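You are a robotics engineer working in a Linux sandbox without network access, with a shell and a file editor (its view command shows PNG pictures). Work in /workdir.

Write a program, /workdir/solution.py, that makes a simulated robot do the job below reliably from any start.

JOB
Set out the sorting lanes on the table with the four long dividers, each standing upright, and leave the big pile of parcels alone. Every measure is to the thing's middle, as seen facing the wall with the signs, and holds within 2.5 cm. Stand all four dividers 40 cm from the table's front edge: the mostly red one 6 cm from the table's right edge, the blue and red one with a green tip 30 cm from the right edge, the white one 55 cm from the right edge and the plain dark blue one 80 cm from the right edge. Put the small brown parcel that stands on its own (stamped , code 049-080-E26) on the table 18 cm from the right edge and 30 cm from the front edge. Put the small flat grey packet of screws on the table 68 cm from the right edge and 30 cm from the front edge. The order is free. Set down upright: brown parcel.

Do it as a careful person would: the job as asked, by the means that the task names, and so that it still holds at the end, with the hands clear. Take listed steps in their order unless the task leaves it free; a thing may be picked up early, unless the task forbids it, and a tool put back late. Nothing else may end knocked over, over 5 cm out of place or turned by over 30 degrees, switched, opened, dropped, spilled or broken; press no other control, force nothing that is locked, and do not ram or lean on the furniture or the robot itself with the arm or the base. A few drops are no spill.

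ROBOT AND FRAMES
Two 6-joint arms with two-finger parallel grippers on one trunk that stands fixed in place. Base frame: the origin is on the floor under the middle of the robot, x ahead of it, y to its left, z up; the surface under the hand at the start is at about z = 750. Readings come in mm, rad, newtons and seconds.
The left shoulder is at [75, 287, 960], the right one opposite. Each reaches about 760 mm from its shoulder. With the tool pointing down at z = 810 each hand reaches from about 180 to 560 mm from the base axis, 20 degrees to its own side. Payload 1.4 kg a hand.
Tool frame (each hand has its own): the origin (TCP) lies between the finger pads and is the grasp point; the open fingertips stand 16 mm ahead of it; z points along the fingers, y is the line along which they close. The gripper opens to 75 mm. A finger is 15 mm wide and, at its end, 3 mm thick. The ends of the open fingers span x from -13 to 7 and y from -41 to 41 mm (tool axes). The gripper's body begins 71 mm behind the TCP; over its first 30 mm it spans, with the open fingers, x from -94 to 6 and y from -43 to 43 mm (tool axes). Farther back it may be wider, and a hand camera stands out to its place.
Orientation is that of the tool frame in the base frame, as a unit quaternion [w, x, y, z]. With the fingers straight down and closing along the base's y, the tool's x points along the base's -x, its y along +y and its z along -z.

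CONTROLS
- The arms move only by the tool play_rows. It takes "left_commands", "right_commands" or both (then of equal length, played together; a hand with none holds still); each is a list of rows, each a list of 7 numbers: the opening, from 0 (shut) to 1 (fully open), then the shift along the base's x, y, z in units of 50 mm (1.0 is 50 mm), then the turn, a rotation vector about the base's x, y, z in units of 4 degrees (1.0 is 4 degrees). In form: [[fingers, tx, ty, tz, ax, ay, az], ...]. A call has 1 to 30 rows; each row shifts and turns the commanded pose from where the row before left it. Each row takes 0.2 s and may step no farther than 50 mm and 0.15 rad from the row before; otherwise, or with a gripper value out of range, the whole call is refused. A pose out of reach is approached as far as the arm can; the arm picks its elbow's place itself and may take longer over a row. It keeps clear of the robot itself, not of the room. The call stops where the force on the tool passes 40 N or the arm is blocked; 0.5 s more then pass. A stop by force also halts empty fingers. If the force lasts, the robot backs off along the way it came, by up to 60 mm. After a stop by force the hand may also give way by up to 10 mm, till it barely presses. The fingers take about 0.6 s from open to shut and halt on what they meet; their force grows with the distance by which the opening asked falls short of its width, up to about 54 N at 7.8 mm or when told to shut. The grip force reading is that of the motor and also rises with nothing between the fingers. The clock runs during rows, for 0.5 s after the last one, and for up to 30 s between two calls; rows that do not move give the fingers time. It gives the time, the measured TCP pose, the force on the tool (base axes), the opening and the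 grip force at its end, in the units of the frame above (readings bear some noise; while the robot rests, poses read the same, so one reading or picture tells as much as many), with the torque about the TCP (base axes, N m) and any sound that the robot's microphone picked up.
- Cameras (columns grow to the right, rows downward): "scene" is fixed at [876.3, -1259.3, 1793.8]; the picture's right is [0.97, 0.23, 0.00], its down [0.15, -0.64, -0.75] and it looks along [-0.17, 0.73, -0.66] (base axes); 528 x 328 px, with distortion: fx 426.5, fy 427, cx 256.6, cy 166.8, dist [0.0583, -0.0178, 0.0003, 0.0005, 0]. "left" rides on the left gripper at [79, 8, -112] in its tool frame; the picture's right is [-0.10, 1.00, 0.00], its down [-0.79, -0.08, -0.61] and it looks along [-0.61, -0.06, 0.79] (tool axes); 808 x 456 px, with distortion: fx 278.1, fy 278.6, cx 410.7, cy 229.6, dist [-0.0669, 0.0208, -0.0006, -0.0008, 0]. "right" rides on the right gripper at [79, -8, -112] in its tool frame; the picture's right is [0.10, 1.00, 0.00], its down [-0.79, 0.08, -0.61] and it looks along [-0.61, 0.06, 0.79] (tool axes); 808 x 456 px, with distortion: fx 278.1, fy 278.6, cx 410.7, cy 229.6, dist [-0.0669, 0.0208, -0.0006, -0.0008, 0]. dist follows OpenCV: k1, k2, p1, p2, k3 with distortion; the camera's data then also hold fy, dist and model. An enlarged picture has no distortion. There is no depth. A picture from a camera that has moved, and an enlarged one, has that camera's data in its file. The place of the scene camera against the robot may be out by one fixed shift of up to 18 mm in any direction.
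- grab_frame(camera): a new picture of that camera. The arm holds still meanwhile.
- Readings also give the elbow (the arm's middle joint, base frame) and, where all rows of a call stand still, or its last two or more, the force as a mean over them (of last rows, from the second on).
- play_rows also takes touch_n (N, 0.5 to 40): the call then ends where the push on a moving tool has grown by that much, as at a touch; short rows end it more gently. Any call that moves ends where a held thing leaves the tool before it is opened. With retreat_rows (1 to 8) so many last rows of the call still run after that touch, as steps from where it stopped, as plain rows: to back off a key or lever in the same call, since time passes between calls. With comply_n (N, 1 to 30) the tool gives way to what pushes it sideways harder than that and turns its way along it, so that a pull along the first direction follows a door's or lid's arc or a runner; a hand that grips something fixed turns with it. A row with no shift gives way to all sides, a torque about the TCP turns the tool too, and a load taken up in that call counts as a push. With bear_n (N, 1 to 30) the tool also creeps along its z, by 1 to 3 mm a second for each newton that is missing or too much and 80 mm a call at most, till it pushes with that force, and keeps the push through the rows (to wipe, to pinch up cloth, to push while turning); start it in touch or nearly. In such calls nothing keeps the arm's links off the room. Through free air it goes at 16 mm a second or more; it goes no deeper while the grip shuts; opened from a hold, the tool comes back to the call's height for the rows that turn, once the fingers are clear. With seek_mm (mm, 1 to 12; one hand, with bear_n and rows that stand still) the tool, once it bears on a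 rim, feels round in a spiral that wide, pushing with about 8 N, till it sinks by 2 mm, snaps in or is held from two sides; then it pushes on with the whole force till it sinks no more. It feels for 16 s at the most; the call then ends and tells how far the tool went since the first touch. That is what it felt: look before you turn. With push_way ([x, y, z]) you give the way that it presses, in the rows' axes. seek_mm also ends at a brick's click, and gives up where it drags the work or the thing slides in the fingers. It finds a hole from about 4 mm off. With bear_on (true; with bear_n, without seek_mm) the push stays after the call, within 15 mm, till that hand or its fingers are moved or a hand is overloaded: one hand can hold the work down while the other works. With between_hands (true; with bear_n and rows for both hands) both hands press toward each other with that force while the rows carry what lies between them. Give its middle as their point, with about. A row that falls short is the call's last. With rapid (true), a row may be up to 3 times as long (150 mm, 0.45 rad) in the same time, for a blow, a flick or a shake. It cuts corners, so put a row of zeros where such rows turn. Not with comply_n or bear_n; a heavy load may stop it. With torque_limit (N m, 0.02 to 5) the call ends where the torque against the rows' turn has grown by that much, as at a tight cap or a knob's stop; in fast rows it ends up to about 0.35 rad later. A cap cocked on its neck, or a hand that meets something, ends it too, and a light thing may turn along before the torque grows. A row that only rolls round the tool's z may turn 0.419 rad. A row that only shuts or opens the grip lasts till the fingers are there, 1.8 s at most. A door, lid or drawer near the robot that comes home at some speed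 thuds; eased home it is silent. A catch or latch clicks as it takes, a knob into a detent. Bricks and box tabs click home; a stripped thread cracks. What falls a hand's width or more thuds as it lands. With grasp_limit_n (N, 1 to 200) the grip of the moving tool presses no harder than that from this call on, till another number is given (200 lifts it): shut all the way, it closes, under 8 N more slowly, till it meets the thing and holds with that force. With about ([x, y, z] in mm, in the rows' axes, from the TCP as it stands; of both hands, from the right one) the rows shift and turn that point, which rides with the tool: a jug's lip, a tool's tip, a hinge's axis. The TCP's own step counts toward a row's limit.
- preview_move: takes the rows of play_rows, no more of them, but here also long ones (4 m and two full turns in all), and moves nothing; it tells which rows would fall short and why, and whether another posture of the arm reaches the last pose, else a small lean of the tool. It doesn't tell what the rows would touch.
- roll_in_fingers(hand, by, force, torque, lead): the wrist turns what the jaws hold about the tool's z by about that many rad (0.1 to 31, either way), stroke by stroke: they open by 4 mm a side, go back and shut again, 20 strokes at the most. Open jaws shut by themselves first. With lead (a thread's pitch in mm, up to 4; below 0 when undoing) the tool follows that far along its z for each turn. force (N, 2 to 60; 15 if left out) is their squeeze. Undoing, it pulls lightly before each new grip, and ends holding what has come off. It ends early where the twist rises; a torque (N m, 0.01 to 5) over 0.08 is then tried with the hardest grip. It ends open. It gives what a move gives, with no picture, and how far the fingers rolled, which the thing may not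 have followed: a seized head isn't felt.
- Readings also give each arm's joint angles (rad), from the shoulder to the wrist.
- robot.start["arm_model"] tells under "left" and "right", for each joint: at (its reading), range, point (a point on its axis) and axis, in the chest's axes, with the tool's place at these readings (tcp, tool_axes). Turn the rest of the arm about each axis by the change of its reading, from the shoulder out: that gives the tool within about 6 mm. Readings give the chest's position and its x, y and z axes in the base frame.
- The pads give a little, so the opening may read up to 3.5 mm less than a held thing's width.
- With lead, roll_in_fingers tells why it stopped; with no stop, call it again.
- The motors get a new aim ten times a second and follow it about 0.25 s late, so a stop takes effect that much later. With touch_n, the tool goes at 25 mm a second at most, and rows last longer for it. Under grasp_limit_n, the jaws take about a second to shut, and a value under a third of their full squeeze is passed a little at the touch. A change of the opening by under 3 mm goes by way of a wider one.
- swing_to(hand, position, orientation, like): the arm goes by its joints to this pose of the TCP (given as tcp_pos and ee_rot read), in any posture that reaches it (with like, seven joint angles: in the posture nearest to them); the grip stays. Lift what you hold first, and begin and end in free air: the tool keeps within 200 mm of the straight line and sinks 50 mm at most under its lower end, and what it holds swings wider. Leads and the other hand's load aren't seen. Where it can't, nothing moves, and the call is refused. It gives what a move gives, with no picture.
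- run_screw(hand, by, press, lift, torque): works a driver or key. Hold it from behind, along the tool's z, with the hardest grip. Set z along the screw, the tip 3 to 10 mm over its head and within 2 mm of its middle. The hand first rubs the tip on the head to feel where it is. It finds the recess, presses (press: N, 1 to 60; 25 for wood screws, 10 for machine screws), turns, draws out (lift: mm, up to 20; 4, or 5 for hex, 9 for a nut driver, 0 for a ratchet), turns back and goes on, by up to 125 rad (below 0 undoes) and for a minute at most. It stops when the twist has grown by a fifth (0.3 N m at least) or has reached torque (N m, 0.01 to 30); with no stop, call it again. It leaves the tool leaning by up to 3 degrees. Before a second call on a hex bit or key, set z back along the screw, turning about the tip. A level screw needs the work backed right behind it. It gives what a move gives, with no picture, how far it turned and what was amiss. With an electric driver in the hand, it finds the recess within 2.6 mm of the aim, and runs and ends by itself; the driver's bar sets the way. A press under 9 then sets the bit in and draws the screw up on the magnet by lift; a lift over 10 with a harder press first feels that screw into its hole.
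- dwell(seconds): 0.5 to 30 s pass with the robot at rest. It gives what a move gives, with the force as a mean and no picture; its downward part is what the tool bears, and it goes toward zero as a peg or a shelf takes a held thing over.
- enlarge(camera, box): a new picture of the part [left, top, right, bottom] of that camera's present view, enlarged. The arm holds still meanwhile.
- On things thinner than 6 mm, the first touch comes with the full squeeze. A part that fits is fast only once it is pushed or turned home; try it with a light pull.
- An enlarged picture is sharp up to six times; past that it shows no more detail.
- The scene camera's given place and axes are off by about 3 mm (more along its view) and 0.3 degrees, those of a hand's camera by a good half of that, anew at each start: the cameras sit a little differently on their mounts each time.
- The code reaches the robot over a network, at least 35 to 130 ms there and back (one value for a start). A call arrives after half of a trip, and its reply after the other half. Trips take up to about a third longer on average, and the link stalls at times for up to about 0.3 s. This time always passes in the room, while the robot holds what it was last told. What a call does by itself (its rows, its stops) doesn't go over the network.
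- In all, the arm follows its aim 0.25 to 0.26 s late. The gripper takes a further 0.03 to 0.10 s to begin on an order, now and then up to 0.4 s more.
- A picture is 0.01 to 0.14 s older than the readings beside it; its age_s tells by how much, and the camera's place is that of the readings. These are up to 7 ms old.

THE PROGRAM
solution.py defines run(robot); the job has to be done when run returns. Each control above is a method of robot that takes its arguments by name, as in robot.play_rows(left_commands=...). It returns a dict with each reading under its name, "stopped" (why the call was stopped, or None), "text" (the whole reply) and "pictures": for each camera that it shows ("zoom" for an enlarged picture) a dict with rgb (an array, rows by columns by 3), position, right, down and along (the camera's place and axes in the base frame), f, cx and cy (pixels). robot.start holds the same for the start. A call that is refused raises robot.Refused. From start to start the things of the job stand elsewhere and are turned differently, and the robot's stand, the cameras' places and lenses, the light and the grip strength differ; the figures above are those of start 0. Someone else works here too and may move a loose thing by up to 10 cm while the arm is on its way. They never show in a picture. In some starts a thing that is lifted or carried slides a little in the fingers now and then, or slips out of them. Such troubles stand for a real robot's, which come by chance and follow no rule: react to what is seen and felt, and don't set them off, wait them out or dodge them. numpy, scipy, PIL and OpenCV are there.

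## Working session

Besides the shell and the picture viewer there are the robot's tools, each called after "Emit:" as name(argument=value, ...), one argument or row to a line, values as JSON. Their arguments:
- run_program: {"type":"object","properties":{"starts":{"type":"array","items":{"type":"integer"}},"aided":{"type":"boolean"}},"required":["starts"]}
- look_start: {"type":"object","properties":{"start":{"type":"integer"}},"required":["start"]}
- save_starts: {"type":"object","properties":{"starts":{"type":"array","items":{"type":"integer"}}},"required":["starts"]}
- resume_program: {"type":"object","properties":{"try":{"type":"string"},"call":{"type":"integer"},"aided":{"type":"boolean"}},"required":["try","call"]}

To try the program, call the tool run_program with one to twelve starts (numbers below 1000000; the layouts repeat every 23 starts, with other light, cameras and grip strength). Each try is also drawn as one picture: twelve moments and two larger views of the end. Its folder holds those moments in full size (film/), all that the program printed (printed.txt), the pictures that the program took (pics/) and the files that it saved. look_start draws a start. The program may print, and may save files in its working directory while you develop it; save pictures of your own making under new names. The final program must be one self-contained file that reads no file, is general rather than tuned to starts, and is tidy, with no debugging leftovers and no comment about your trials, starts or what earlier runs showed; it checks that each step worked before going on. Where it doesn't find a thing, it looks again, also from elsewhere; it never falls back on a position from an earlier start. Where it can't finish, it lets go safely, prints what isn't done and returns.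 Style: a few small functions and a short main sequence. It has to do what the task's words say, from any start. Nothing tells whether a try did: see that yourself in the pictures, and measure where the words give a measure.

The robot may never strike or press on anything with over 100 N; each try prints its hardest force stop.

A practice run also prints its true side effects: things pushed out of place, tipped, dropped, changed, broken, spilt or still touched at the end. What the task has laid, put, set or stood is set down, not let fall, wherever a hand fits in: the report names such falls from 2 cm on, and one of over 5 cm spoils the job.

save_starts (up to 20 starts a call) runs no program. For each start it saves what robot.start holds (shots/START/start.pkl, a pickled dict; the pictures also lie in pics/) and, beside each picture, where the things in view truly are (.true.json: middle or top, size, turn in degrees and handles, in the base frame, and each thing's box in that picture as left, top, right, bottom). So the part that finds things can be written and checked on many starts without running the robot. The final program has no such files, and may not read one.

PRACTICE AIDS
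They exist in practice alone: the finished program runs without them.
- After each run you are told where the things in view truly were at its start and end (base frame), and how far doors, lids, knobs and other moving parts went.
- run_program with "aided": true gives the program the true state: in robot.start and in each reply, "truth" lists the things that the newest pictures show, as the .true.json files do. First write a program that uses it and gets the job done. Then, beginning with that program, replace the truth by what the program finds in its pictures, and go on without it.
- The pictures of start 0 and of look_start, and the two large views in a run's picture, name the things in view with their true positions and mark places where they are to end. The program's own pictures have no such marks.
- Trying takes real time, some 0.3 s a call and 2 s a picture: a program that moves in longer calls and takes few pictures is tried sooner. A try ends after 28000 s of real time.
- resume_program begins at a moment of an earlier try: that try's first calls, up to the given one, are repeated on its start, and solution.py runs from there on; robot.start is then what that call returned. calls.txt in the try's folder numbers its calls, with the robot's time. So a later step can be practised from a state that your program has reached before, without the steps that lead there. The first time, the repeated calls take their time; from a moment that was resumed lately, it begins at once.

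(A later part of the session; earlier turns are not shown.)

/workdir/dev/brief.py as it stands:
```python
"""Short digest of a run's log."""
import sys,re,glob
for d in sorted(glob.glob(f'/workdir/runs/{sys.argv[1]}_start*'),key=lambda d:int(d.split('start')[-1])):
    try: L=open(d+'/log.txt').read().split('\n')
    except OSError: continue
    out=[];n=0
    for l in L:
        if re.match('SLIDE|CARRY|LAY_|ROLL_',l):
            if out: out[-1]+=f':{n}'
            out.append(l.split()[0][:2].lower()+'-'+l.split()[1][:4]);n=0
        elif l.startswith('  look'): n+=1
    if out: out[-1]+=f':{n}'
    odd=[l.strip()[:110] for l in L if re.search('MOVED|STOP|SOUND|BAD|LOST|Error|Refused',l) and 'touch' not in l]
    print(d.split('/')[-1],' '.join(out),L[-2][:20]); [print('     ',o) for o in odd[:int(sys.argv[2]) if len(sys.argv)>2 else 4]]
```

```bash
cd /workdir; sed -n 275,535p dev/main.py
```

```text
def refit(view, things):
    """Play in the wrist can turn a camera by degrees: if a view fits badly, fit it afresh from poses round about."""
    R, t = view.R, view.t
    results = [(agreement(view, things) + 0.03, R, t)]
    for roll, pitch in ((0, 0), (4, 0), (-4, 0), (0, 5), (0, -5)):
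        if max(result[0] for result in results) < 0.8:
            fit([view.put(turn(roll, pitch) @ R, t, HAND_SPREAD)], things, [view], COARSE)
            results.append((agreement(view, things), view.R, view.t))
    if len(results) > 1:
        view.put(*max(results, key=lambda result: result[0])[1:], HAND_SPREAD)


def find_top(views, things, board):
    """Gather what its darker patch says about which edge of a lying divider is the top, and turn the model to match."""
    (start, end, z), beside, colour = board.patch
    spots = np.array([[(x + dx, z + dz) for x in range(start, end, 2)] for dx, dz in [(0, 0), *beside]])
    spots = spots @ (board.R[:, ::2] * (-np.sign(board.R[2, 1]), 1)).T
    for view, way in product(views, (1, -1)):
        uv = view.project(board.t + way * spots)[0]
        owners = view.cast(uv.reshape(-1, 2), things)[1].reshape(len(uv), -1)
        clear = ((owners == things.index(board)) & (sample(view.tones, uv)[..., int(board.parts[0, 6])] > 0.5)).all(0)
        if clear.mean() > 0.3:
            shade = np.log(sample(view.rgb, uv)[:, clear] + 4) @ colour
            board.top += way * board.R[:, 2] * (np.clip(np.median((shade[1:] - shade[0]).min(0)), 0, 1) - 0.3)
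    if board.top @ board.R[:, 2] < 0:
        board.R = board.R * (-1, 1, -1)


def on_grid(view, image, z):
    return sample(image, view.project(np.dstack([GRID, np.full(GRID.shape[:2], z)]))[0] / view.stride)


def search(views, evidence, area, thing, R, z, count=3):
    """A few poses in the area, R turned about the vertical, at which the thing's faces fit the pictures best."""
    marks = [(R @ point, tone, side) for side in (-1, 1) for point, tone in thing.marks(side)]
    keys, maps = [(round(point[2]), tone, side) for point, tone, side in marks], {}
    for level, tone, side in set(keys):
        cells = np.dstack([GRID, np.full(area.shape, z + level)])
        seen = sum(on_grid(view, image[..., tone].copy(), z + level) * ((view.t - cells) @ R[:, 1] * side > 0)
                   for view, image in zip(views, evidence))
        maps[level, tone, side] = np.pad((seen - (tone == WHITE) * cv2.blur(seen, (17, 17))) * area, GRID_PAD)
    yaws, totals = range(-180, 180, 3), []
    for yaw in yaws:
        offsets = np.round(np.array([mark[0] for mark in marks]) @ turn(yaw=yaw).T / GRID_STEP).astype(int) + GRID_PAD
        totals.append(sum(maps[key][i:i + area.shape[0], j:j + area.shape[1]] for key, (i, j, _) in zip(keys, offsets)))
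    best, turns = np.max(totals, 0), np.argmax(totals, 0)
    for _ in range(count):
        cell = np.unravel_index(best.argmax(), best.shape)
        pose = turn(yaw=yaws[turns[cell]]) @ R, np.array([*GRID[cell], z], float)
        yield pose
        away = (np.dstack([GRID, np.full(area.shape, z)]) - pose[1]) @ pose[0]
        best[(np.abs(away) < thing.hull[1::2] + 40).all(2)] = -np.inf


def table_corner(views, known):
    """The front right corner of the wood that these views show near the robot."""
    wood = 0
    for view in views:
        tones = view.tones[::view.stride, ::view.stride]
        clear = view.cast(view.pixels.reshape(-1, 2), known)[1].reshape(tones.shape[:2]) < 0
        wood = wood + on_grid(view, (tones[..., WOOD] + tones[..., BROWN] - 0.4) * clear, TABLE_Z) * (GRID[..., 0] < 350)
    return GRID.reshape(-1, 2)[wood[::-1, ::-1].cumsum(0).cumsum(1)[::-1, ::-1].argmax()]


class Hand:
    """One arm. Its pose (R, t) is the reading, corrected by what its camera last showed."""

    def __init__(self, robot, side):
        self.robot, self.side, self.sign, self.opening = robot, side, 1 if side == "left" else -1, OPEN
        self.lean, self.shift = np.eye(3), np.zeros(3)
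        self.read(robot.start)

    def read(self, reply):
        self.width = reply[self.side + "_width"]
        self.R = self.lean @ Rotation.from_quat(np.roll(reply[self.side + "_ee_rot"], -1)).as_matrix()
        self.t = self.shift + reply[self.side + "_tcp_pos"]

    def stretch(self, t, R):
        """How much farther the arm could reach than to this pose."""
        return 500 - np.linalg.norm(t - 260 * R[:, 2] - (45, 300 * self.sign, 960))

    def view(self):
        view = View(self.robot.grab_frame(camera=self.side)["pictures"][self.side], HAND_SPREAD)
        view.put(self.lean @ view.R, self.t + self.lean @ (view.t - self.t + self.shift), HAND_SPREAD)
        self.mount = view.R.T @ self.R, (self.t - view.t) @ view.R
        for part in gripper(self.width):
            corners = cv2.convexHull(view.project(part @ self.R.T + self.t)[0].astype(np.int32))
            view.tones[cv2.fillConvexPoly(np.zeros(view.tones.shape[:2], np.uint8), corners, 1) > 0] = np.arange(OTHER) == DARK
        return view

    def learn(self, view):
        """Take over the pose of the latest view, after that has been fitted to the room."""
        R, t = view.R @ self.mount[0], view.t + view.R @ self.mount[1]
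        self.lean = Rotation.from_matrix(R @ self.R.T @ self.lean).as_matrix()
        self.shift, self.R, self.t = self.shift + t - self.t, Rotation.from_matrix(R).as_matrix(), t

    def play(self, shift, spin, count, **options):
        row = [self.opening / OPEN, *(np.array(shift) / 50 / count), *(np.degrees(spin) / 4 / count)]
        reply = self.robot.play_rows(**{self.side + "_commands": [[float(value) for value in row]] * count}, **options)
        self.read(reply)
        return not reply["stopped"]

    def way(self, t, R):
        return t - self.t, Rotation.from_matrix((self.R if R is None else R) @ self.R.T).as_rotvec()

    def move(self, t, R=None, pace=40, **options):
        """One straight move, at about `pace` mm a row; false if it was stopped on the way."""
        shift, spin = self.way(t, R)
        count = int(min(30, 1 + max(np.linalg.norm(shift), 330 * np.linalg.norm(spin)) / pace))
        return self.play(shift, spin, count, **options)

    def go(self, t, R, within=3.0, pace=40):
        """Move, and make up for what the soft joints leave over. Where the hand is held up, it stops pushing."""
        for pushes, most in enumerate((30, 20, 15, 15), 1):
            moved = self.move(t, R, pace)
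            miss, twist = map(np.linalg.norm, self.way(t, R))
            if moved and miss > most:
                self.move(self.t - pushes * (t - self.t), pace=pace)
            if not moved or miss > most or miss < within and twist < 0.02:
                break
        return miss < 10

    def touch_down(self, depth=20):
        """Go down till something is felt, and try once more, since the joints' friction can feel like a touch."""
        t = self.t - (0, 0, depth)
        if not self.move(t, pace=4, touch_n=8):
            self.move(t, pace=4, touch_n=12)

    def jaws(self, opening, **options):
        self.opening = opening
        self.play((0, 0, 0), (0, 0, 0), 2, **options)

    def rise(self, z):
        if self.t[2] < z - 5:
            self.move(np.array([*self.t[:2], z]), pace=25)

    def let_go(self):
        """Set down what is held, and get clear of it."""
        if self.opening == 0:
            self.touch_down(self.t[2] - TABLE_Z)
        self.jaws(OPEN)
        self.rise(SAFE_Z)

    def perch(self, x=270, y=260, z=1010, pitch=5):
        """Go to a place high above the table, from where the camera sees much of it."""
        self.rise(920)
        self.opening = OPEN
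        self.move(np.array([x, self.sign * y, z]), tool(pitch))


class Room:
    """What is known of the table and of the things on it, and the means to look at them."""

    def __init__(self, robot):
        self.robot, self.hands = robot, [Hand(robot, "right"), Hand(robot, "left")]
        self.plate = Thing("base plate", [(-100, 170, -440, 440, 790, 860, UNKNOWN)]).put(turn(), (0, 0, 0))
        self.table = Thing("table", [(-2, 1200, 1, 1700, -2.5, -2, WOOD)],
                           [(-1.8, 1200, 1.2, 1700, -40, -2.5, UNKNOWN), (900, 1300, -20, 1800, -40, 1, UNKNOWN),
                            (-20, 1300, 1200, 1800, -40, 1, UNKNOWN), (330, 1100, 1230, 1700, 0, 500, UNKNOWN)])
        green = divider("green-tipped divider", (170, BLUE), (308, RED), (360, GREEN))
        red = divider("red divider", (284, RED), (360, BLUE))
        blue = divider("blue divider", (360, BLUE), patch=((165, 205, 0), [(-80, 0)], (2, 0, -2)))
        white = divider("white divider", (360, WHITE), patch=((145, 245, 4), [(0, 11), (0, -14)], (13, 13, 13)))
        self.parcel = Thing("parcel", [(-33, 58, -28, 28, 39, 40, WHITE)],
                            [(-65, 65, -33, 33, -40, 38.5, BROWN), (-65, 65, -33, 33, 38.5, 39, WOOD)])
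        self.packet = Thing("packet", [(-38, 38, -28.5, 28.5, -1, 0, WHITE)])
        self.things = [green, red, blue, white, self.parcel, self.packet]
        self.goals = {red: (400, 60), self.parcel: (300, 180), green: (400, 300), white: (400, 550),
                      self.packet: (300, 680), blue: (400, 800)}

    def known(self, but=None):
        return [self.plate, self.table] + [thing for thing in self.things if thing.found and thing is not but]

    def locate(self, views, thing, reaches=COARSE, within=np.inf):
        """Search the table for the thing in each of its postures, and keep the pose that the pictures support best."""
        others, last = self.known(but=thing), thing.t[:2] if thing.found else self.table.t[:2]
        results = [(1.2 * support(views, others, thing)[0], thing.R, thing.t, thing.spread)] if thing.found else []
        evidence = [view.evidence(others) for view in views]
        cells = self.table.local(np.dstack([GRID, GRID[..., 0]]))[..., :2]
        area = ((cells > -30) & (cells < (950 if thing.mirrored else 520, 1200))).all(2)
        area &= np.linalg.norm(GRID - last, axis=2) < within
        for roll, height in {self.parcel: [(0, 40)], self.packet: [(0, 8)]}.get(thing, [(0, 36), (90, 21)]):
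            spread = LOOSE_SPREAD if roll else FLAT_SPREAD
            poses = search(views, evidence, area, thing, turn(roll), TABLE_Z + height)
            R, t = max(poses, key=lambda pose: support(views, others, thing.put(*pose)))
            for flip in range(0, 360, 180 if roll else 360 if thing.mirrored else 90):
                fit(views, others + [thing.put(turn(yaw=flip) @ R, t, spread)], [thing], reaches)
                if np.linalg.norm(thing.fix[3:]) < 0.5 and np.linalg.norm(thing.t[:2] - last) < within:
                    results.append((support(views, others, thing)[0], thing.R, thing.t, spread))
        _, R, t, spread = max(results, key=lambda result: result[0], default=(0, R, t, spread))
        for step in (30, 8) if thing.mirrored else ():
            shifted = [t + R[:, 0] * step * k for k in (0, -1, 1, -2, 2, -3, 3)]
            t = max(shifted, key=lambda t: support(views, others, thing.put(R, t)))
        thing.share = support(views, others, thing.put(R, t, spread))[1]
        thing.found = thing.share > 0.4 or not reaches

    def scene_view(self):
        return View(self.robot.grab_frame(camera="scene")["pictures"]["scene"], SCENE_SPREAD)

    def learn(self, views):
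        """Take the hands' poses from the last two of these fitted views, and which way up fallen dividers belong."""
        for hand, view in zip(self.hands, views[-2:]):
            hand.learn(view)
        for thing in self.known():
            if thing.patch and not thing.upright:
                find_top(views, self.known(), thing)

    def survey(self):
        """The first look: find the table's edges, the things, and how the cameras truly sit."""
        views = []
        for place in ((230, 480, 975, -15), ()):
            for hand in self.hands:
                hand.perch(*place)
            views += [hand.view() for hand in self.hands]
        self.table.put(turn(), (*table_corner(views[:2], [self.plate]), TABLE_Z))
        self.scene = self.scene_view()
        views.append(self.scene)
        for alone, together in (((), COARSE), (COARSE, FINE)):
            for thing in self.things:
                thing.found = False
            for thing in self.things:
                self.locate(views, thing, alone)
            fit(views, self.known(), views + self.known()[1:], together)
        self.learn(views[:4])

    def look(self, things, within=NEARBY):
        """New pictures from where the hands are: find these things again, and the hands' true poses."""
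        moving = [hand.view() for hand in self.hands]
        views = moving + [self.scene_view().put(self.scene.R, self.scene.t, SCENE_SPREAD)]
        for thing in self.known()[2:]:
            thing.put(thing.R, thing.t, thing.spread)
        fit(views, self.known(), moving + [thing for thing in things if thing.found], COARSE[2:])
        for view in moving:
            refit(view, self.known())
        for thing in self.things:
            if thing in things:
                self.locate(views, thing, within=within)
            elif thing.found and support(views, self.known(but=thing), thing)[1] < 0.4:
                before = thing.R, thing.t, thing.spread
                self.locate(views, thing, within=NEARBY)
                if not thing.found:
                    thing.put(*before).found = True
        fit(views, self.known(), moving + [thing for thing in things if thing.found], FINE)
        self.learn(moving)
        return all(thing.found for thing in things)

    def look_around(self):
        """Look at everything with the hands out of the way, and from other places while something is missing."""
        for place in ((), (330, 120, 1020, 10), (330, 420, 1020, 10), (430, 260, 1020, 20)):
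            for hand in self.hands:
                hand.perch(*place)
            if self.look([thing for thing in self.things if not (place and thing.found)], np.inf):
                break

    def goal(self, thing):
        t = self.table.t + self.table.R @ (*self.goals[thing], thing.t[2] - TABLE_Z)
        if thing.mirrored:
            t[0] += np.clip(PLATE[0] + 366 - t[0], 0, 12)
        return t
```

```bash
cd /workdir; cp dev/main.py dev/main_037.py; python3 -m pyflakes dev/main.py
```

```text
python3.13: No module named pyflakes
```

Emit:
run_program(
  starts=[16,15,17,1,2,3,5,6,7,8,50,65],
  aided=true,
)

```text
start 16: the program ran to its end; ended at 301 s after 284 calls; force stops 1, the hardest at 40 N; side effects: none; picture: runs/037_start16/film.png
truly, at the start (base frame, mm): divider middle [668.0, -333.0, 786.0], turned -90.0 degrees; sorting table top [795.0, 0.0, 750.0], turned -90.0 degrees; parcel middle [350.0, -210.0, 790.0], turned 0.0 degrees; green-tipped divider middle [571.0, -21.0, 786.0], turned -90.0 degrees; divider middle [659.0, 168.0, 786.0], turned -90.0 degrees; screw packet middle [455.0, 326.0, 758.0], turned 17.0 degrees; divider middle [648.0, 453.0, 786.0], turned -90.0 degrees
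truly, at the end (base frame, mm): divider middle [571.0, -457.0, 786.0], turned -91.0 degrees; sorting table top [795.0, 0.0, 750.0], turned -90.0 degrees; parcel middle [466.0, -332.0, 790.0], turned -1.0 degrees; green-tipped divider middle [569.0, -212.0, 786.0], turned -91.0 degrees; divider middle [568.0, 36.0, 786.0], turned -92.0 degrees; screw packet middle [470.0, 171.0, 758.0], turned -1.0 degrees; divider middle [571.0, 290.0, 786.0], turned -91.0 degrees

start 15: the program ran to its end; ended at 293 s after 270 calls; force stops 0; side effects: none; picture: runs/037_start15/film.png
truly, at the start (base frame, mm): divider middle [648.0, -337.0, 786.0], turned -90.0 degrees; sorting table top [845.0, 50.0, 750.0], turned -90.0 degrees; parcel middle [400.0, -160.0, 790.0], turned 0.0 degrees; green-tipped divider middle [569.0, 6.0, 786.0], turned -90.0 degrees; divider middle [641.0, 172.0, 786.0], turned -90.0 degrees; screw packet middle [334.0, 312.0, 758.0], turned 101.0 degrees; divider middle [543.0, 419.0, 786.0], turned -90.0 degrees
truly, at the end (base frame, mm): divider middle [620.0, -400.0, 786.0], turned -91.0 degrees; sorting table top [845.0, 50.0, 750.0], turned -90.0 degrees; parcel middle [520.0, -273.0, 790.0], turned -1.0 degrees; green-tipped divider middle [619.0, -159.0, 786.0], turned -92.0 degrees; divider middle [619.0, 85.0, 786.0], turned -92.0 degrees; screw packet middle [516.0, 215.0, 758.0], turned 180.0 degrees; divider middle [619.0, 335.0, 786.0], turned -91.0 degrees

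start 17: the program ran to its end; ended at 284 s after 262 calls; force stops 0; side effects: none; picture: runs/037_start17/film.png
truly, at the start (base frame, mm): divider middle [570.0, -348.0, 786.0], turned -90.0 degrees; sorting table top [795.0, 50.0, 750.0], turned -90.0 degrees; parcel middle [350.0, -160.0, 790.0], turned 0.0 degrees; green-tipped divider middle [668.0, -4.0, 786.0], turned -90.0 degrees; divider middle [585.0, 165.0, 786.0], turned -90.0 degrees; screw packet middle [345.0, 317.0, 758.0], turned -32.0 degrees; divider middle [540.0, 455.0, 786.0], turned -90.0 degrees
truly, at the end (base frame, mm): divider middle [570.0, -397.0, 786.0], turned -91.0 degrees; parcel middle [471.0, -270.0, 790.0], turned -2.0 degrees; green-tipped divider middle [566.0, -159.0, 786.0], turned -90.0 degrees; divider middle [569.0, 89.0, 786.0], turned -90.0 degrees; screw packet middle [466.0, 221.0, 758.0], turned 0.0 degrees; divider middle [567.0, 338.0, 786.0], turned -91.0 degrees

start 1: the program ran to its end; ended at 332 s after 300 calls; force stops 0; side effects: none; picture: runs/037_start1/film.png
truly, at the start (base frame, mm): divider middle [633.0, -294.0, 786.0], turned -90.0 degrees; sorting table top [795.0, 0.0, 750.0], turned -90.0 degrees; parcel middle [350.0, -210.0, 790.0], turned 0.0 degrees; green-tipped divider middle [571.0, -106.0, 786.0], turned -90.0 degrees; divider middle [566.0, 197.0, 786.0], turned -90.0 degrees; screw packet middle [415.0, 309.0, 758.0], turned 90.0 degrees; divider middle [705.0, 475.0, 786.0], turned -90.0 degrees
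truly, at the end (base frame, mm): divider middle [568.0, -453.0, 786.0], turned -91.0 degrees; parcel middle [470.0, -331.0, 790.0], turned -1.0 degrees; green-tipped divider middle [570.0, -212.0, 786.0], turned -91.0 degrees; divider middle [567.0, 40.0, 786.0], turned -90.0 degrees; screw packet middle [471.0, 166.0, 758.0], turned -2.0 degrees; divider middle [571.0, 288.0, 786.0], turned -91.0 degrees

start 2: the program ran to its end; ended at 326 s after 300 calls; force stops 0; side effects: none; picture: runs/037_start2/film.png
truly, at the start (base frame, mm): divider middle [625.0, -279.0, 786.0], turned -90.0 degrees; sorting table top [745.0, 0.0, 750.0], turned -90.0 degrees; parcel middle [300.0, -210.0, 790.0], turned 0.0 degrees; green-tipped divider middle [534.0, -4.0, 786.0], turned -90.0 degrees; divider middle [537.0, 72.0, 786.0], turned -90.0 degrees; screw packet middle [385.0, 236.0, 758.0], turned 82.0 degrees; divider middle [566.0, 392.0, 786.0], turned -90.0 degrees
truly, at the end (base frame, mm): divider middle [533.0, -453.0, 786.0], turned -91.0 degrees; parcel middle [423.0, -329.0, 790.0], turned -1.0 degrees; green-tipped divider middle [532.0, -211.0, 786.0], turned -91.0 degrees; divider middle [531.0, 40.0, 786.0], turned -90.0 degrees; screw packet middle [421.0, 178.0, 758.0], turned 0.0 degrees; divider middle [531.0, 285.0, 786.0], turned -91.0 degrees

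start 3: the program ran to its end; ended at 382 s after 340 calls; force stops 0; side effects: none; picture: runs/037_start3/film.png
truly, at the start (base frame, mm): divider middle [565.0, -365.0, 786.0], turned -90.0 degrees; sorting table top [845.0, -50.0, 750.0], turned -90.0 degrees; parcel middle [400.0, -260.0, 790.0], turned 0.0 degrees; green-tipped divider middle [558.0, -73.0, 786.0], turned -90.0 degrees; divider middle [748.0, 130.0, 786.0], turned -90.0 degrees; screw packet middle [346.0, 273.0, 758.0], turned -74.0 degrees; divider middle [615.0, 362.0, 786.0], turned -90.0 degrees
truly, at the end (base frame, mm): divider middle [619.0, -499.0, 786.0], turned -90.0 degrees; sorting table top [845.0, -50.0, 750.0], turned -90.0 degrees; parcel middle [523.0, -385.0, 790.0], turned -1.0 degrees; green-tipped divider middle [623.0, -259.0, 786.0], turned -91.0 degrees; divider middle [618.0, -12.0, 786.0], turned -90.0 degrees; screw packet middle [517.0, 117.0, 758.0], turned 1.0 degrees; divider middle [617.0, 240.0, 786.0], turned -89.0 degrees

start 5: the program ran to its end; ended at 308 s after 287 calls; force stops 0; side effects: none; picture: runs/037_start5/film.png
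truly, at the start (base frame, mm): divider middle [685.0, -302.0, 786.0], turned -90.0 degrees; parcel middle [400.0, -160.0, 790.0], turned 0.0 degrees; green-tipped divider middle [659.0, -5.0, 786.0], turned -90.0 degrees; divider middle [614.0, 253.0, 786.0], turned -90.0 degrees; screw packet middle [398.0, 381.0, 758.0], turned 54.0 degrees; divider middle [533.0, 529.0, 786.0], turned -90.0 degrees
truly, at the end (base frame, mm): divider middle [618.0, -399.0, 786.0], turned -90.0 degrees; sorting table top [845.0, 50.0, 750.0], turned -90.0 degrees; parcel middle [521.0, -274.0, 790.0], turned -1.0 degrees; green-tipped divider middle [615.0, -162.0, 786.0], turned -91.0 degrees; divider middle [622.0, 88.0, 786.0], turned -91.0 degrees; screw packet middle [519.0, 229.0, 758.0], turned 1.0 degrees; divider middle [619.0, 336.0, 786.0], turned -88.0 degrees

start 6: the program ran to its end; ended at 288 s after 256 calls; force stops 0; side effects: none; picture: runs/037_start6/film.png
truly, at the start (base frame, mm): divider middle [642.0, -386.0, 786.0], turned -90.0 degrees; sorting table top [745.0, 0.0, 750.0], turned -90.0 degrees; parcel middle [300.0, -210.0, 790.0], turned 0.0 degrees; green-tipped divider middle [646.0, -50.0, 786.0], turned -90.0 degrees; divider middle [537.0, 126.0, 786.0], turned -90.0 degrees; screw packet middle [419.0, 282.0, 758.0], turned 37.0 degrees; divider middle [639.0, 399.0, 786.0], turned -90.0 degrees
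truly, at the end (base frame, mm): divider middle [530.0, -456.0, 786.0], turned -91.0 degrees; sorting table top [745.0, 0.0, 750.0], turned -90.0 degrees; parcel middle [426.0, -337.0, 790.0], turned -1.0 degrees; green-tipped divider middle [529.0, -215.0, 786.0], turned -91.0 degrees; divider middle [534.0, 36.0, 786.0], turned -90.0 degrees; screw packet middle [421.0, 177.0, 758.0], turned 0.0 degrees; divider middle [530.0, 286.0, 786.0], turned -91.0 degrees

start 7: the program ran to its end; ended at 296 s after 253 calls; force stops 0; side effects: none; picture: runs/037_start7/film.png
truly, at the start (base frame, mm): divider middle [684.0, -315.0, 786.0], turned -90.0 degrees; sorting table top [845.0, 50.0, 750.0], turned -90.0 degrees; parcel middle [400.0, -160.0, 790.0], turned 0.0 degrees; green-tipped divider middle [656.0, -59.0, 786.0], turned -90.0 degrees; divider middle [714.0, 115.0, 786.0], turned -90.0 degrees; screw packet middle [364.0, 285.0, 758.0], turned -122.0 degrees; divider middle [685.0, 401.0, 786.0], turned -90.0 degrees
truly, at the end (base frame, mm): divider middle [615.0, -402.0, 786.0], turned -91.0 degrees; sorting table top [845.0, 50.0, 750.0], turned -90.0 degrees; parcel middle [515.0, -275.0, 790.0], turned 2.0 degrees; green-tipped divider middle [616.0, -164.0, 786.0], turned -91.0 degrees; divider middle [618.0, 85.0, 786.0], turned -91.0 degrees; screw packet middle [520.0, 223.0, 758.0], turned -180.0 degrees; divider middle [616.0, 337.0, 786.0], turned -91.0 degrees

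start 8: the program ran to its end; ended at 322 s after 296 calls; force stops 0; side effects: none; picture: runs/037_start8/film.png
truly, at the start (base frame, mm): divider middle [607.0, -332.0, 786.0], turned -90.0 degrees; sorting table top [795.0, 50.0, 750.0], turned -90.0 degrees; parcel middle [350.0, -160.0, 790.0], turned 0.0 degrees; green-tipped divider middle [674.0, -58.0, 786.0], turned -90.0 degrees; divider middle [659.0, 169.0, 786.0], turned -90.0 degrees; screw packet middle [383.0, 305.0, 758.0], turned -122.0 degrees; divider middle [631.0, 525.0, 786.0], turned -90.0 degrees
truly, at the end (base frame, mm): divider middle [571.0, -402.0, 786.0], turned -91.0 degrees; sorting table top [795.0, 50.0, 750.0], turned -90.0 degrees; parcel middle [474.0, -276.0, 790.0], turned -1.0 degrees; green-tipped divider middle [569.0, -159.0, 786.0], turned -90.0 degrees; divider middle [570.0, 85.0, 786.0], turned -92.0 degrees; screw packet middle [473.0, 228.0, 758.0], turned 178.0 degrees; divider middle [571.0, 339.0, 786.0], turned -91.0 degrees

start 50: the program ran to its end; ended at 444 s after 373 calls; force stops 0; side effects: none; picture: runs/037_start50/film.png
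truly, at the start (base frame, mm): divider middle [686.0, -418.0, 786.0], turned -90.0 degrees; sorting table top [795.0, -50.0, 750.0], turned -90.0 degrees; parcel middle [350.0, -260.0, 790.0], turned 0.0 degrees; green-tipped divider middle [628.0, -70.0, 786.0], turned -90.0 degrees; divider middle [652.0, 84.0, 786.0], turned -90.0 degrees; screw packet middle [432.0, 194.0, 758.0], turned 75.0 degrees; divider middle [291.0, 164.0, 801.0], turned -90.0 degrees
truly, at the end (base frame, mm): divider middle [570.0, -502.0, 786.0], turned -89.0 degrees; sorting table top [795.0, -50.0, 750.0], turned -90.0 degrees; parcel middle [477.0, -380.0, 790.0], turned -1.0 degrees; green-tipped divider middle [570.0, -260.0, 786.0], turned -91.0 degrees; divider middle [574.0, -10.0, 786.0], turned -90.0 degrees; screw packet middle [471.0, 116.0, 758.0], turned 0.0 degrees; divider middle [572.0, 240.0, 786.0], turned -91.0 degrees

start 65: the program ran to its end; ended at 417 s after 365 calls; force stops 0; side effects: divider broken; picture: runs/037_start65/film.png
truly, at the start (base frame, mm): divider middle [656.0, -307.0, 786.0], turned -92.0 degrees; sorting table top [795.0, 0.0, 750.0], turned -90.0 degrees; parcel middle [350.0, -210.0, 790.0], turned 0.0 degrees; green-tipped divider middle [595.0, 7.0, 786.0], turned -90.0 degrees; divider middle [443.0, 117.0, 761.0], turned -180.0 degrees; screw packet middle [385.0, 269.0, 758.0], turned -69.0 degrees; divider middle [606.0, 422.0, 786.0], turned -90.0 degrees
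truly, at the end (base frame, mm): divider middle [569.0, -451.0, 786.0], turned -91.0 degrees; sorting table top [795.0, 0.0, 750.0], turned -90.0 degrees; parcel middle [472.0, -325.0, 790.0], turned -1.0 degrees; green-tipped divider middle [569.0, -208.0, 786.0], turned -91.0 degrees; divider middle [568.0, 36.0, 786.0], turned -92.0 degrees; screw packet middle [466.0, 172.0, 758.0], turned 0.0 degrees; divider middle [567.0, 287.0, 786.0], turned -90.0 degrees
```

```bash
cd /workdir; python3 dev/brief.py 037 8; cat runs/037_start65/log.txt | cut -c1-200
```

```text
037_start1 sl-red:6 ca-parc:3 sl-gree:5 sl-whit:6 ca-pack:7 sl-blue:7 done 784s
037_start2 sl-red:6 ca-parc:3 sl-gree:6 sl-whit:9 ca-pack:3 sl-blue:5 done 768s
037_start3 sl-red:6 ca-parc:3 sl-gree:7 sl-whit:7 ca-pack:3 ca-pack:3 sl-blue:5 done 815s
      STOP 240 stopped in row 3 (left hand): the held thing left the tool; the commanded pose is now the measured on
037_start5 sl-red:5 ca-parc:3 sl-gree:6 sl-whit:6 ca-pack:3 sl-blue:9 done 723s
037_start6 sl-red:5 ca-parc:3 sl-gree:6 sl-whit:5 ca-pack:3 sl-blue:6 done 664s
037_start7 sl-red:5 ca-parc:3 sl-gree:5 sl-whit:5 ca-pack:3 sl-blue:5 done 667s
      MOVED [ 509. -276.  790.] parce [ 532. -274.  790.] 2.1 sh0.43 e[19.  1. -0.] ey0.1 tilt0
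037_start8 sl-red:5 ca-parc:3 sl-gree:6 sl-whit:5 ca-pack:3 sl-blue:7 done 723s
037_start15 sl-red:5 ca-parc:4 sl-gree:6 sl-whit:5 ca-pack:3 sl-blue:7 done 679s
      MOVED [ 516. -275.  790.] parce [ 540. -274.  790.] -0.8 sh0.42 e[19.  2. -0.] ey0.2 tilt0
037_start16 sl-red:7 ca-parc:3 sl-gree:7 sl-whit:6 ca-pack:3 sl-blue:6 done 727s
      STOP 97 stopped in row 3 (right hand): the force on the tool passed its limit at 40 N (the readings are from a
037_start17 sl-red:4 ca-parc:3 sl-gree:6 sl-whit:5 ca-pack:3 sl-blue:6 done 658s
037_start50 sl-red:6 ca-parc:5 la-blue:4 sl-gree:6 sl-whit:6 ca-pack:3 ro-blue:3 sl-blue:7 done 989s
037_start65 sl-red:6 ca-parc:3 sl-gree:6 la-whit:4 ro-whit:3 sl-whit:8 ca-pack:3 sl-blue:5 done 900s
      BAD packe [300.  97. 758.] 9.8 sh0.84 e[ -86. -167.    0.] ey78.8 tilt0
      BAD packe [300.  96. 758.] 10.2 sh0.84 e[ -86. -167.    0.] ey79.2 tilt0
      BAD packe [300.  96. 758.] 9.9 sh0.85 e[ -86. -167.    0.] ey78.9 tilt0
survey table [ 173. -516.  750.] 0.20 off [ 1. -6.  0.]
   green [597.   1. 786.] 0.2 sh0.83 e[1. 0. 0.] ey0.2 tilt0
   red d [ 659. -312.  786.] -1.6 sh0.75 e[1. 1. 0.] ey0.4 tilt0
   blue  [608. 416. 786.] 0.1 sh0.85 e[ 0. -0.  0.] ey0.1 tilt0
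   white [444. 112. 759.] 7.9 sh0.92 LYING e[-0.  0. -2.] ey-82.1 tilt90
   parce [ 350. -217.  790.] 2.1 sh0.73 e[-1. -1. -0.] ey2.1 tilt0
   packe [300.  96. 758.] 9.1 sh0.86 e[ -86. -167.    0.] ey78.1 tilt0
look#14 gre[ -25. -216.] red[ -86. -142.] blu[ -37. -131.] whi[127. -76.]LYING par[ 122. -118.] pac[170.  69.]
   BAD packe [300.  97. 758.] 9.8 sh0.84 e[ -86. -167.    0.] ey78.8 tilt0
SLIDE red divider goal [ 573. -454.  786.]
  look#21 red d [ 659. -312.  786.] -1.6 sh0.82 e[1. 0. 0.] ey0.4 tilt0 | r [ 534.6 -305.4  891.3] y-1.3 w30.4
  look#25 red d [ 659. -312.  786.] -1.7 sh0.80 e[1. 0. 0.] ey0.3 tilt0 | r [ 539.7 -307.1  852.8] y-1.4 w30.4
    move#30 [ 539. -309.  792.] err [ 3. -1. 14.] T F [-1.  0.  2.] w30.4
  look#35 red d [ 659. -312.  786.] -1.6 sh0.71 e[1. 1. 0.] ey0.4 tilt0 | r [ 538.2 -310.3  790.8] y-1.7 w30.4
    jaws 7.0 -> r [ 539.  -310.2  791. ] y-1.7 w6.7
  look#42 red d [ 623. -371.  786.] -0.5 sh0.87 e[2. 0. 0.] ey0.5 tilt0 | r [ 501.4 -369.5  784.6] y-5.0 w6.9
  look#47 red d [ 590. -431.  786.] -0.8 sh0.87 e[3. 0. 0.] ey0.2 tilt0 | r [ 467.7 -428.8  782.9] y-5.1 w6.9
  look#52 red d [ 574. -456.  786.] -0.8 sh0.86 e[3. 1. 0.] ey0.2 tilt0 | r [ 450.7 -453.   781.8] y-5.4 w6.9
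look#60 gre[ -25. -216.] red[1. 1.] blu[ -37. -131.] whi[128. -76.]LYING par[ 121. -118.] pac[170.  69.]
   BAD packe [300.  96. 758.] 10.2 sh0.84 e[ -86. -167.    0.] ey79.2 tilt0
CARRY parcel goal [ 473. -335.  790.] [ 473. -335.  790.]
  look#66 parce [ 350. -216.  790.] 2.3 sh0.73 e[-1. -1. -0.] ey2.3 tilt0 | r [ 349.  -218.3  894.8] y2.0 w75.0
  look#70 parce [ 350. -217.  790.] 2.3 sh0.72 e[-1. -1. -0.] ey2.3 tilt0 | r [ 349.8 -217.2  866.2] y2.1 w75.0
    move#73 [ 350. -217.  805.] err [-0. -0.  1.] T F [-1.  0.  1.] w75.0
  look#77 parce [ 351. -216.  790.] 1.7 sh0.60 e[-1. -1. -0.] ey1.7 tilt0 | r [ 350.9 -217.3  805.2] y2.3 w75.0
    jaws 0 -> r [ 349.3 -217.6  802.5] y2.3 w68.3
look#90 gre[ -25. -216.] red[1. 1.] blu[ -37. -131.] whi[128. -76.]LYING par[-1. -3.] pac[170.  69.]
   BAD packe [300.  96. 758.] 9.9 sh0.85 e[ -86. -167.    0.] ey78.9 tilt0
SLIDE green-tipped divider goal [ 572. -214.  786.]
  look#96 green [597.   1. 786.] 0.2 sh0.86 e[ 1. -1.  0.] ey0.2 tilt0 | r [473.9  -0.9 891.2] y0.3 w30.1
  look#101 green [597.   1. 786.] 0.2 sh0.85 e[ 1. -1.  0.] ey0.2 tilt0 | r [478.6  -0.4 851.4] y-0.1 w30.1
    move#106 [477.   0. 792.] err [ 3.  2. 16.] T F [0. 1. 1.] w30.1
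  look#111 green [597.   1. 786.] 0.3 sh0.79 e[ 1. -0.  0.] ey0.3 tilt0 | r [477.8  -0.8 789.8] y0.4 w30.1
    jaws 7.0 -> r [478.   -1.  789.5] y0.4 w6.2
  look#118 green [590. -68. 786.] -1.1 sh0.90 e[1. 0. 0.] ey-0.1 tilt0 | r [470.4 -65.3 784.9] y-4.6 w6.2
  look#123 green [ 579. -141.  786.] -1.2 sh0.90 e[1. 0. 0.] ey0.8 tilt0 | r [ 461.1 -137.8  784.1] y-4.8 w6.2
  look#128 green [ 572. -213.  786.] -0.9 sh0.89 e[ 1. -0.  0.] ey0.1 tilt1 | r [ 454.  -209.5  784.2] y-4.3 w6.2
look#136 gre[ 0. -1.] red[1. 1.] blu[ -36. -131.] whi[128. -76.]LYING par[-0. -4.] pac[ 85. -97.]
LAY_OUT white divider goal [571.  36. 761.]
  look#142 white [444. 114. 760.] 7.7 sh0.91 LYING e[-1.  3. -1.] ey-82.3 tilt90 | l [357.6  81.8 896.8] y8.2 w75.0
  look#147 white [443. 115. 760.] 7.7 sh0.91 LYING e[-1.  3. -1.] ey-82.3 tilt90 | l [362.6  89.5 836.4] y7.5 w75.0
    move#149 [361.  91. 777.] err [-0.  0. -1.] T F [-0. -0.  1.] w75.0
  look#153 white [443. 115. 759.] 7.6 sh0.93 LYING e[-1.  4. -2.] ey-82.4 tilt90 | l [360.8  91.5 777. ] y7.7 w75.0
      STOP 158 touch
    move#158 [359. 110. 749.] err [ 3. -2. 15.] T F [-1. -0.  1.] w75.0
      STOP 159 touch
    move#159 [359. 110. 749.] err [ 2. -2. 15.] T F [ 1. -1.  0.] w75.0
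    jaws 0 -> l [360.9 108.7 763.7] y7.0 w70.6
  look#163 white [443. 120. 758.] 7.0 sh0.94 LYING e[-0.  4. -3.] ey-87.0 tilt90 | l [363.  110.7 765.4] y7.0 w70.6
look#175 gre[ 0. -1.] red[1. 1.] blu[ -36. -131.] whi[ -1. -16.]LYING par[-0. -4.] pac[ 85. -97.]
ROLL_UP white divider goal [571.  36. 771.]
  look#182 white [572.  51. 771.] 0.0 sh0.92 LYING e[ 1.  1. -0.] ey-31.0 tilt90 | l [452.6 100.6 902.9] y-1.2 w35.4
  look#188 white [572.  51. 771.] -0.0 sh0.93 LYING e[ 0.  1. -0.] ey-31.0 tilt90 | l [451.6  99.9 837.3] y-0.2 w35.4
    move#193 [453. 103. 780.] err [ 2. -0.  7.] T F [-2. -0.  2.] w35.4
  look#197 white [572.  50. 771.] -0.0 sh0.92 LYING e[ 1. -0. -0.] ey-31.0 tilt90 | l [453.4 101.2 780.4] y-0.6 w35.4
      STOP 198 touch
    move#198 [453. 101. 760.] err [-1. -1. 10.] T F [ 0. -0. -0.] w35.4
    move#199 [453. 101. 760.] err [-1. -0.  9.] T F [-5.  2.  7.] w35.4
look#219 gre[ 0. -1.] red[1. 1.] blu[ -35. -131.] whi[-3. 50.] par[-0. -4.] pac[ 86. -96.]
SLIDE white divider goal [571.  36. 786.]
  look#225 white [575. -15. 786.] 1.4 sh0.79 e[ 1. -0.  0.] ey0.4 tilt0 | l [455.7 -22.7 902.9] y2.1 w29.9
  look#229 white [575. -15. 786.] 1.4 sh0.81 e[1. 0. 0.] ey0.4 tilt0 | l [455.  -19.6 853.4] y1.8 w29.9
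    move#233 [455. -18. 792.] err [ 4. -2.  8.] T F [ 5. -4.  1.] w29.9
  look#237 white [574. -15. 786.] 1.4 sh0.85 e[1. 0. 0.] ey0.4 tilt0 | l [450.8 -17.3 790.6] y1.1 w29.9
    jaws 7.0 -> l [450.6 -17.2 790.2] y1.2 w7.8
    jaws 7.0 -> l [450.6 -17.2 790.1] y1.2 w7.6
    jaws 7.0 -> l [450.5 -17.1 790.1] y1.2 w7.6
    jaws 7.0 -> l [450.5 -17.  790. ] y1.2 w6.9
    jaws 7.0 -> l [450.5 -17.  789.9] y1.2 w7.8
    jaws 7.0 -> l [450.5 -16.9 789.8] y1.2 w7.8
    jaws 7.0 -> l [450.5 -16.9 789.8] y1.1 w7.8
    jaws 7.0 -> l [450.5 -16.8 789.7] y1.1 w7.6
  look#258 white [572.  46. 786.] 5.6 sh0.88 e[0. 1. 0.] ey0.6 tilt0 | l [442.7  36.4 778.5] y5.2 w7.6
  look#263 white [573.  31. 786.] -2.9 sh0.89 e[2. 1. 0.] ey0.1 tilt0 | l [444.   40.8 778.6] y-2.6 w6.7
  look#268 white [573.  32. 786.] -2.9 sh0.78 e[2. 2. 0.] ey0.1 tilt1 | l [443.2  39.7 781.9] y2.3 w6.9
  look#273 white [573.  30. 786.] -2.3 sh0.85 e[ 1.  2. -1.] ey0.7 tilt2 | l [443.   35.7 785.3] y3.5 w6.9
  look#278 white [571.  32. 786.] -1.0 sh0.85 e[ 2.  2. -1.] ey0.0 tilt2 | l [441.5  34.5 786. ] y4.9 w6.9
look#286 gre[ 0. -1.] red[1. 1.] blu[ -36. -131.] whi[1. 4.] par[-0. -4.] pac[ 85. -97.]
CARRY packet goal [471. 165. 758.] [471. 165. 758.]
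  look#293 packe [384. 265. 758.] -68.8 sh0.84 e[-3.  1. -0.] ey0.2 tilt0 | l [388.1 261.  895.9] y-69.2 w75.0
  look#298 packe [386. 259. 758.] -68.1 sh0.87 e[-0. -5. -0.] ey0.9 tilt0 | l [385.3 260.3 833. ] y-68.3 w75.0
    move#303 [386. 259. 773.] err [ 2. -1.  6.] T F [-1.  1.  2.] w75.0
  look#307 packe [386. 258. 758.] -68.6 sh0.89 e[-0. -5. -0.] ey0.4 tilt0 | l [384.4 258.5 774.7] y-67.9 w75.0
      STOP 308 touch
    move#308 [384. 258. 755.] err [-0.  0. 12.] T F [ 1. -0.  0.] w75.0
    move#309 [384. 258. 755.] err [-0.  0. 12.] T F [-3.  0.  8.] w74.8
    jaws 0 -> l [384.5 258.1 766.4] y-67.7 w59.1
look#324 gre[-0. -1.] red[1. 1.] blu[ -36. -131.] whi[0. 4.] par[-0. -4.] pac[ 4. -1.]
SLIDE blue divider goal [570. 286. 786.]
  look#331 blue  [606. 416. 786.] 0.0 sh0.81 e[-1. -0.  0.] ey0.0 tilt0 | l [487.7 423.9 894.8] y0.8 w30.4
  look#335 blue  [606. 416. 786.] -0.0 sh0.82 e[-1. -0.  0.] ey-0.0 tilt0 | l [484.9 417.3 855.2] y0.1 w30.4
    move#340 [486. 416. 792.] err [ 4.  1. 12.] T F [1. 1. 2.] w30.4
  look#345 blue  [607. 417. 786.] 0.1 sh0.77 e[-1.  0.  0.] ey0.1 tilt0 | l [488.2 415.  790. ] y-0.1 w30.4
    jaws 7.0 -> l [487.7 415.  789.7] y-0.1 w6.7
  look#352 blue  [608. 340. 786.] -0.6 sh0.85 e[-1.  0.  0.] ey0.4 tilt0 | l [489.5 343.3 785.9] y-5.5 w6.9
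  look#357 blue  [568. 283. 786.] -0.3 sh0.87 e[-0.  2. -1.] ey-0.3 tilt1 | l [449.1 287.8 788.3] y-5.8 w6.9
look#365 gre[-0. -1.] red[1. 1.] blu[2. 4.] whi[-0.  4.] par[-0. -4.] pac[ 3. -2.]
done 900s
```

```bash
cd /workdir; grep -n -B12 -A8 "STOP" runs/037_start16/log.txt | grep -v "^--" | cut -c1-220 | head -120; cat runs/037_start65/printed.txt; head -5 runs/037_start65/calls.txt; ls runs/037_start65
```

```text
16-    jaws 7.0 -> r [ 549.9 -335.8  789.6] y-0.3 w6.4
17-  look#46 red d [ 632. -388.  786.] -1.0 sh0.91 e[ 1. -0.  0.] ey-0.0 tilt0 | r [ 505.2 -386.1  781.3] y-4.6 w6.5
18-  look#51 red d [ 584. -444.  786.] -1.5 sh0.91 e[1. 1. 0.] ey0.5 tilt0 | r [ 456.8 -440.5  781. ] y-5.4 w6.5
19-  look#56 red d [ 579. -451.  786.] 0.3 sh0.55 e[2. 1. 0.] ey0.3 tilt0 | r [ 450.3 -451.9  782.8] y5.2 w6.6
20-  look#61 red d [ 576. -456.  786.] -0.8 sh0.88 e[ 2.  0. -1.] ey0.2 tilt1 | r [ 445.2 -453.2  782.5] y-6.2 w6.8
21-look#69 gre[  -1. -189.] red[1. 6.] blu[ -79. -164.] whi[ -89. -129.] par[ 122. -120.] pac[  16. -157.]
22-CARRY parcel goal [ 474. -331.  790.] [ 474. -331.  790.]
23-  look#75 parce [ 351. -211.  790.] 2.5 sh0.66 e[-1. -1. -0.] ey2.5 tilt0 | r [ 351.  -209.7  894.7] y2.0 w75.0
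24-  look#79 parce [ 351. -211.  790.] 2.3 sh0.64 e[-1. -1. -0.] ey2.3 tilt0 | r [ 351.  -210.2  863. ] y2.3 w75.0
25-    move#83 [ 351. -211.  805.] err [1. 0. 6.] T F [-1. -0.  2.] w75.0
26-  look#87 parce [ 352. -211.  790.] 1.8 sh0.55 e[-1. -1. -0.] ey1.8 tilt0 | r [ 350.6 -212.   803.8] y2.3 w75.0
27-    jaws 0 -> r [ 350.9 -211.5  803.3] y2.3 w68.2
28:      STOP 97 stopped in row 3 (right hand): the force on the tool passed its limit at 40 N (the readings are from after the stop); the commanded pose is now the me
29-look#104 gre[  -1. -189.] red[-0.  5.] blu[ -79. -164.] whi[ -89. -129.] par[6. 1.] pac[  16. -157.]
30-SLIDE green-tipped divider goal [ 574. -211.  786.]
31-  look#110 green [574. -21. 786.] 0.1 sh0.86 e[ 1. -0.  0.] ey0.1 tilt0 | r [451.3 -16.9 897.8] y-0.4 w30.6
32-  look#115 green [574. -22. 786.] 0.0 sh0.84 e[ 1. -0.  0.] ey0.0 tilt0 | r [451.2 -20.4 849.8] y0.5 w30.6
33-    move#120 [454. -22. 792.] err [1. 1. 1.] T F [1. 0. 2.] w30.6
34-  look#124 green [574. -22. 786.] 0.0 sh0.79 e[ 1. -0.  0.] ey0.0 tilt0 | r [453.1 -22.1 789.8] y0.2 w30.6
35-    jaws 7.0 -> r [453.1 -22.  789.8] y0.2 w7.2
36-    jaws 7.0 -> r [453.1 -22.1 789.7] y0.1 w6.3
46-  look#174 white [662. 168. 786.] -0.0 sh0.87 e[0. 0. 0.] ey-0.0 tilt0 | l [541.8 166.9 790.9] y-0.5 w29.6
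47-    jaws 7.0 -> l [541.1 166.6 790.2] y-0.5 w7.2
48-    jaws 7.0 -> l [541.3 166.6 790. ] y-0.5 w6.3
49-  look#183 white [630. 110. 786.] -0.9 sh0.91 e[2. 0. 0.] ey0.1 tilt0 | l [503.  114.8 779.4] y-4.1 w6.4
50-  look#188 white [589.  51. 786.] -1.3 sh0.90 e[ 3. -0.  0.] ey-0.3 tilt0 | l [461.   55.9 778.8] y-4.9 w6.4
51-  look#193 white [574.  35. 786.] -1.6 sh0.91 e[2. 0. 0.] ey0.4 tilt0 | l [446.1  41.2 778.5] y-5.1 w6.4
52-look#201 gre[1. 1.] red[0. 6.] blu[ -79. -164.] whi[0. 3.] par[6. 0.] pac[  16. -157.]
53-CARRY packet goal [472. 169. 758.] [472. 169. 758.]
54-  look#207 packe [456. 325. 758.] 17.4 sh0.85 e[-1. -0. -0.] ey0.4 tilt0 | l [456.2 323.9 894.1] y17.9 w75.0
55-  look#212 packe [456. 325. 758.] 17.4 sh0.86 e[-1. -0. -0.] ey0.4 tilt0 | l [458.2 327.1 833.1] y17.6 w75.0
56-    move#217 [456. 325. 773.] err [ 5.  1. 11.] T F [ 0. -0.  1.] w75.0
57-  look#221 packe [456. 326. 758.] 18.3 sh0.88 e[-2.  0. -0.] ey1.3 tilt0 | l [456.7 326.6 771.4] y17.8 w75.0
58:      STOP 222 touch
59-    move#222 [457. 327. 751.] err [-0. -0. 15.] T F [ 4.  0. -0.] w75.0
60-    move#223 [457. 327. 751.] err [-1. -0. 13.] T F [ 0. -0.  8.] w74.8
61-    jaws 0 -> l [456.7 326.9 764.7] y17.8 w59.2
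62-look#240 gre[1. 1.] red[0. 6.] blu[ -79. -164.] whi[1. 4.] par[6. 1.] pac[-0. -2.]
63-SLIDE blue divider goal [572. 289. 786.]
64-  look#245 blue  [651. 453. 786.] 0.1 sh0.51 e[0. 0. 0.] ey0.1 tilt0 | l [527.9 453.3 895.4] y0.0 w30.1
65-  look#249 blue  [651. 453. 786.] 0.1 sh0.51 e[0. 0. 0.] ey0.1 tilt0 | l [530.5 455.8 852.6] y0.1 w30.1
66-    move#252 [531. 453. 792.] err [ 4. -0.  4.] T F [0. 1. 2.] w30.1
1 2.0 s play_rows
2 4.6 s play_rows
3 4.7 s grab_frame
4 4.9 s grab_frame
5 6.9 s play_rows
calls.txt
film
film.png
log.txt
looks
pics
printed.txt
solution.py
```

```bash
cd /workdir; cat > solution.py <<'EOF'
def run(robot):
    print(robot.start["text"][:1500])
EOF
sed -n 236,280p runs/037_start65/calls.txt | tr '\n' ';'; sed -n 86,100p runs/037_start16/calls.txt | tr '\n' ';'
```

```text
236 275.6 s grab_frame;237 275.9 s grab_frame;238 278.3 s play_rows;239 279.5 s play_rows;240 280.7 s play_rows;241 281.9 s play_rows;242 283.1 s play_rows;243 284.2 s play_rows;244 285.4 s play_rows;245 286.6 s play_rows;246 287.8 s play_rows;247 289.0 s play_rows;248 290.2 s play_rows;249 291.4 s play_rows;250 292.6 s play_rows;251 293.8 s play_rows;252 295.0 s play_rows;253 296.2 s play_rows;254 297.6 s play_rows;255 299.7 s play_rows;256 299.8 s grab_frame;257 300.0 s grab_frame;258 300.3 s grab_frame;259 302.5 s play_rows;260 304.2 s play_rows;261 304.3 s grab_frame;262 304.5 s grab_frame;263 304.8 s grab_frame;264 307.3 s play_rows;265 308.3 s play_rows;266 308.4 s grab_frame;267 308.6 s grab_frame;268 308.8 s grab_frame;269 311.0 s play_rows;270 312.0 s play_rows;271 312.1 s grab_frame;272 312.3 s grab_frame;273 312.5 s grab_frame;274 314.9 s play_rows;275 315.7 s play_rows;276 315.8 s grab_frame;277 316.0 s grab_frame;278 316.2 s grab_frame;279 319.1 s play_rows;280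 320.3 s play_rows;86 94.4 s grab_frame;87 94.6 s grab_frame;88 96.8 s play_rows;89 97.7 s play_rows;90 98.7 s play_rows;91 101.6 s play_rows;92 102.4 s play_rows;93 103.1 s play_rows;94 103.9 s play_rows;95 105.2 s play_rows;96 106.4 s play_rows;97 107.4 s play_rows;98 108.4 s play_rows;99 109.9 s play_rows;100 111.7 s play_rows;
```

Emit:
resume_program(
  try="037_start65",
  call=253,
  aided=true,
)

```text
start 65: the program ran to its end; ended at 296 s after 0 calls; force stops 0; side effects: none; picture: runs/038_start65/film.png
truly, at the start (base frame, mm): divider middle [656.0, -307.0, 786.0], turned -92.0 degrees; sorting table top [795.0, 0.0, 750.0], turned -90.0 degrees; parcel middle [350.0, -210.0, 790.0], turned 0.0 degrees; green-tipped divider middle [595.0, 7.0, 786.0], turned -90.0 degrees; divider middle [443.0, 117.0, 761.0], turned -180.0 degrees; screw packet middle [385.0, 269.0, 758.0], turned -69.0 degrees; divider middle [606.0, 422.0, 786.0], turned -90.0 degrees
truly, at the end (base frame, mm): divider middle [569.0, -451.0, 786.0], turned -91.0 degrees; sorting table top [795.0, 0.0, 750.0], turned -90.0 degrees; parcel middle [472.0, -325.0, 790.0], turned -1.0 degrees; green-tipped divider middle [569.0, -208.0, 786.0], turned -91.0 degrees; divider middle [572.0, -9.0, 786.0], turned -89.0 degrees; screw packet middle [385.0, 269.0, 758.0], turned -69.0 degrees; divider middle [606.0, 422.0, 786.0], turned -90.0 degrees
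clock: 296.2
left_tcp_pos: [454.0, -4.6, 789.1]
left_ee_rot: [0.162, -0.031, 0.986, 0.017]
left_wrist_force: [-2.4, 1.4, 1.7]
left_mean force: [-2.08, 1.84, 1.01]
left_torque: [0.06, -0.02, 0.02]
left_width: 7.6
left_gripper_force: 0.2
left_joint angles: [0.681, 0.958, 0.0, 1.173, 0.782, 1.806, 0.716]
left_elbow: [242.9, 152.1, 1112.0]
right_tcp_pos: [265.9, -254.0, 1011.6]
right_ee_rot: [0.051, -0.009, 0.999, 0.005]
right_wrist_force: [-0.2, -1.1, 0.8]
right_mean force: [0.51, -0.05, 0.33]
right_torque: [0.01, 0.01, 0.03]
right_width: 74.8
right_gripper_force: 0.1
right_joint angles: [0.192, -0.155, 0.0, 1.829, 1.363, 1.581, 0.173]
right_elbow: [40.0, -304.1, 1221.0]
left joints allow a turn about the tool's z of: [2.793, -1.222]
chest position: [0.1, -0.0, 959.9]
chest axes: [[1.0, 0.0, 0.0], [0.0, 1.0, 0.0], [0.0, 0.0, 1.0]]
```

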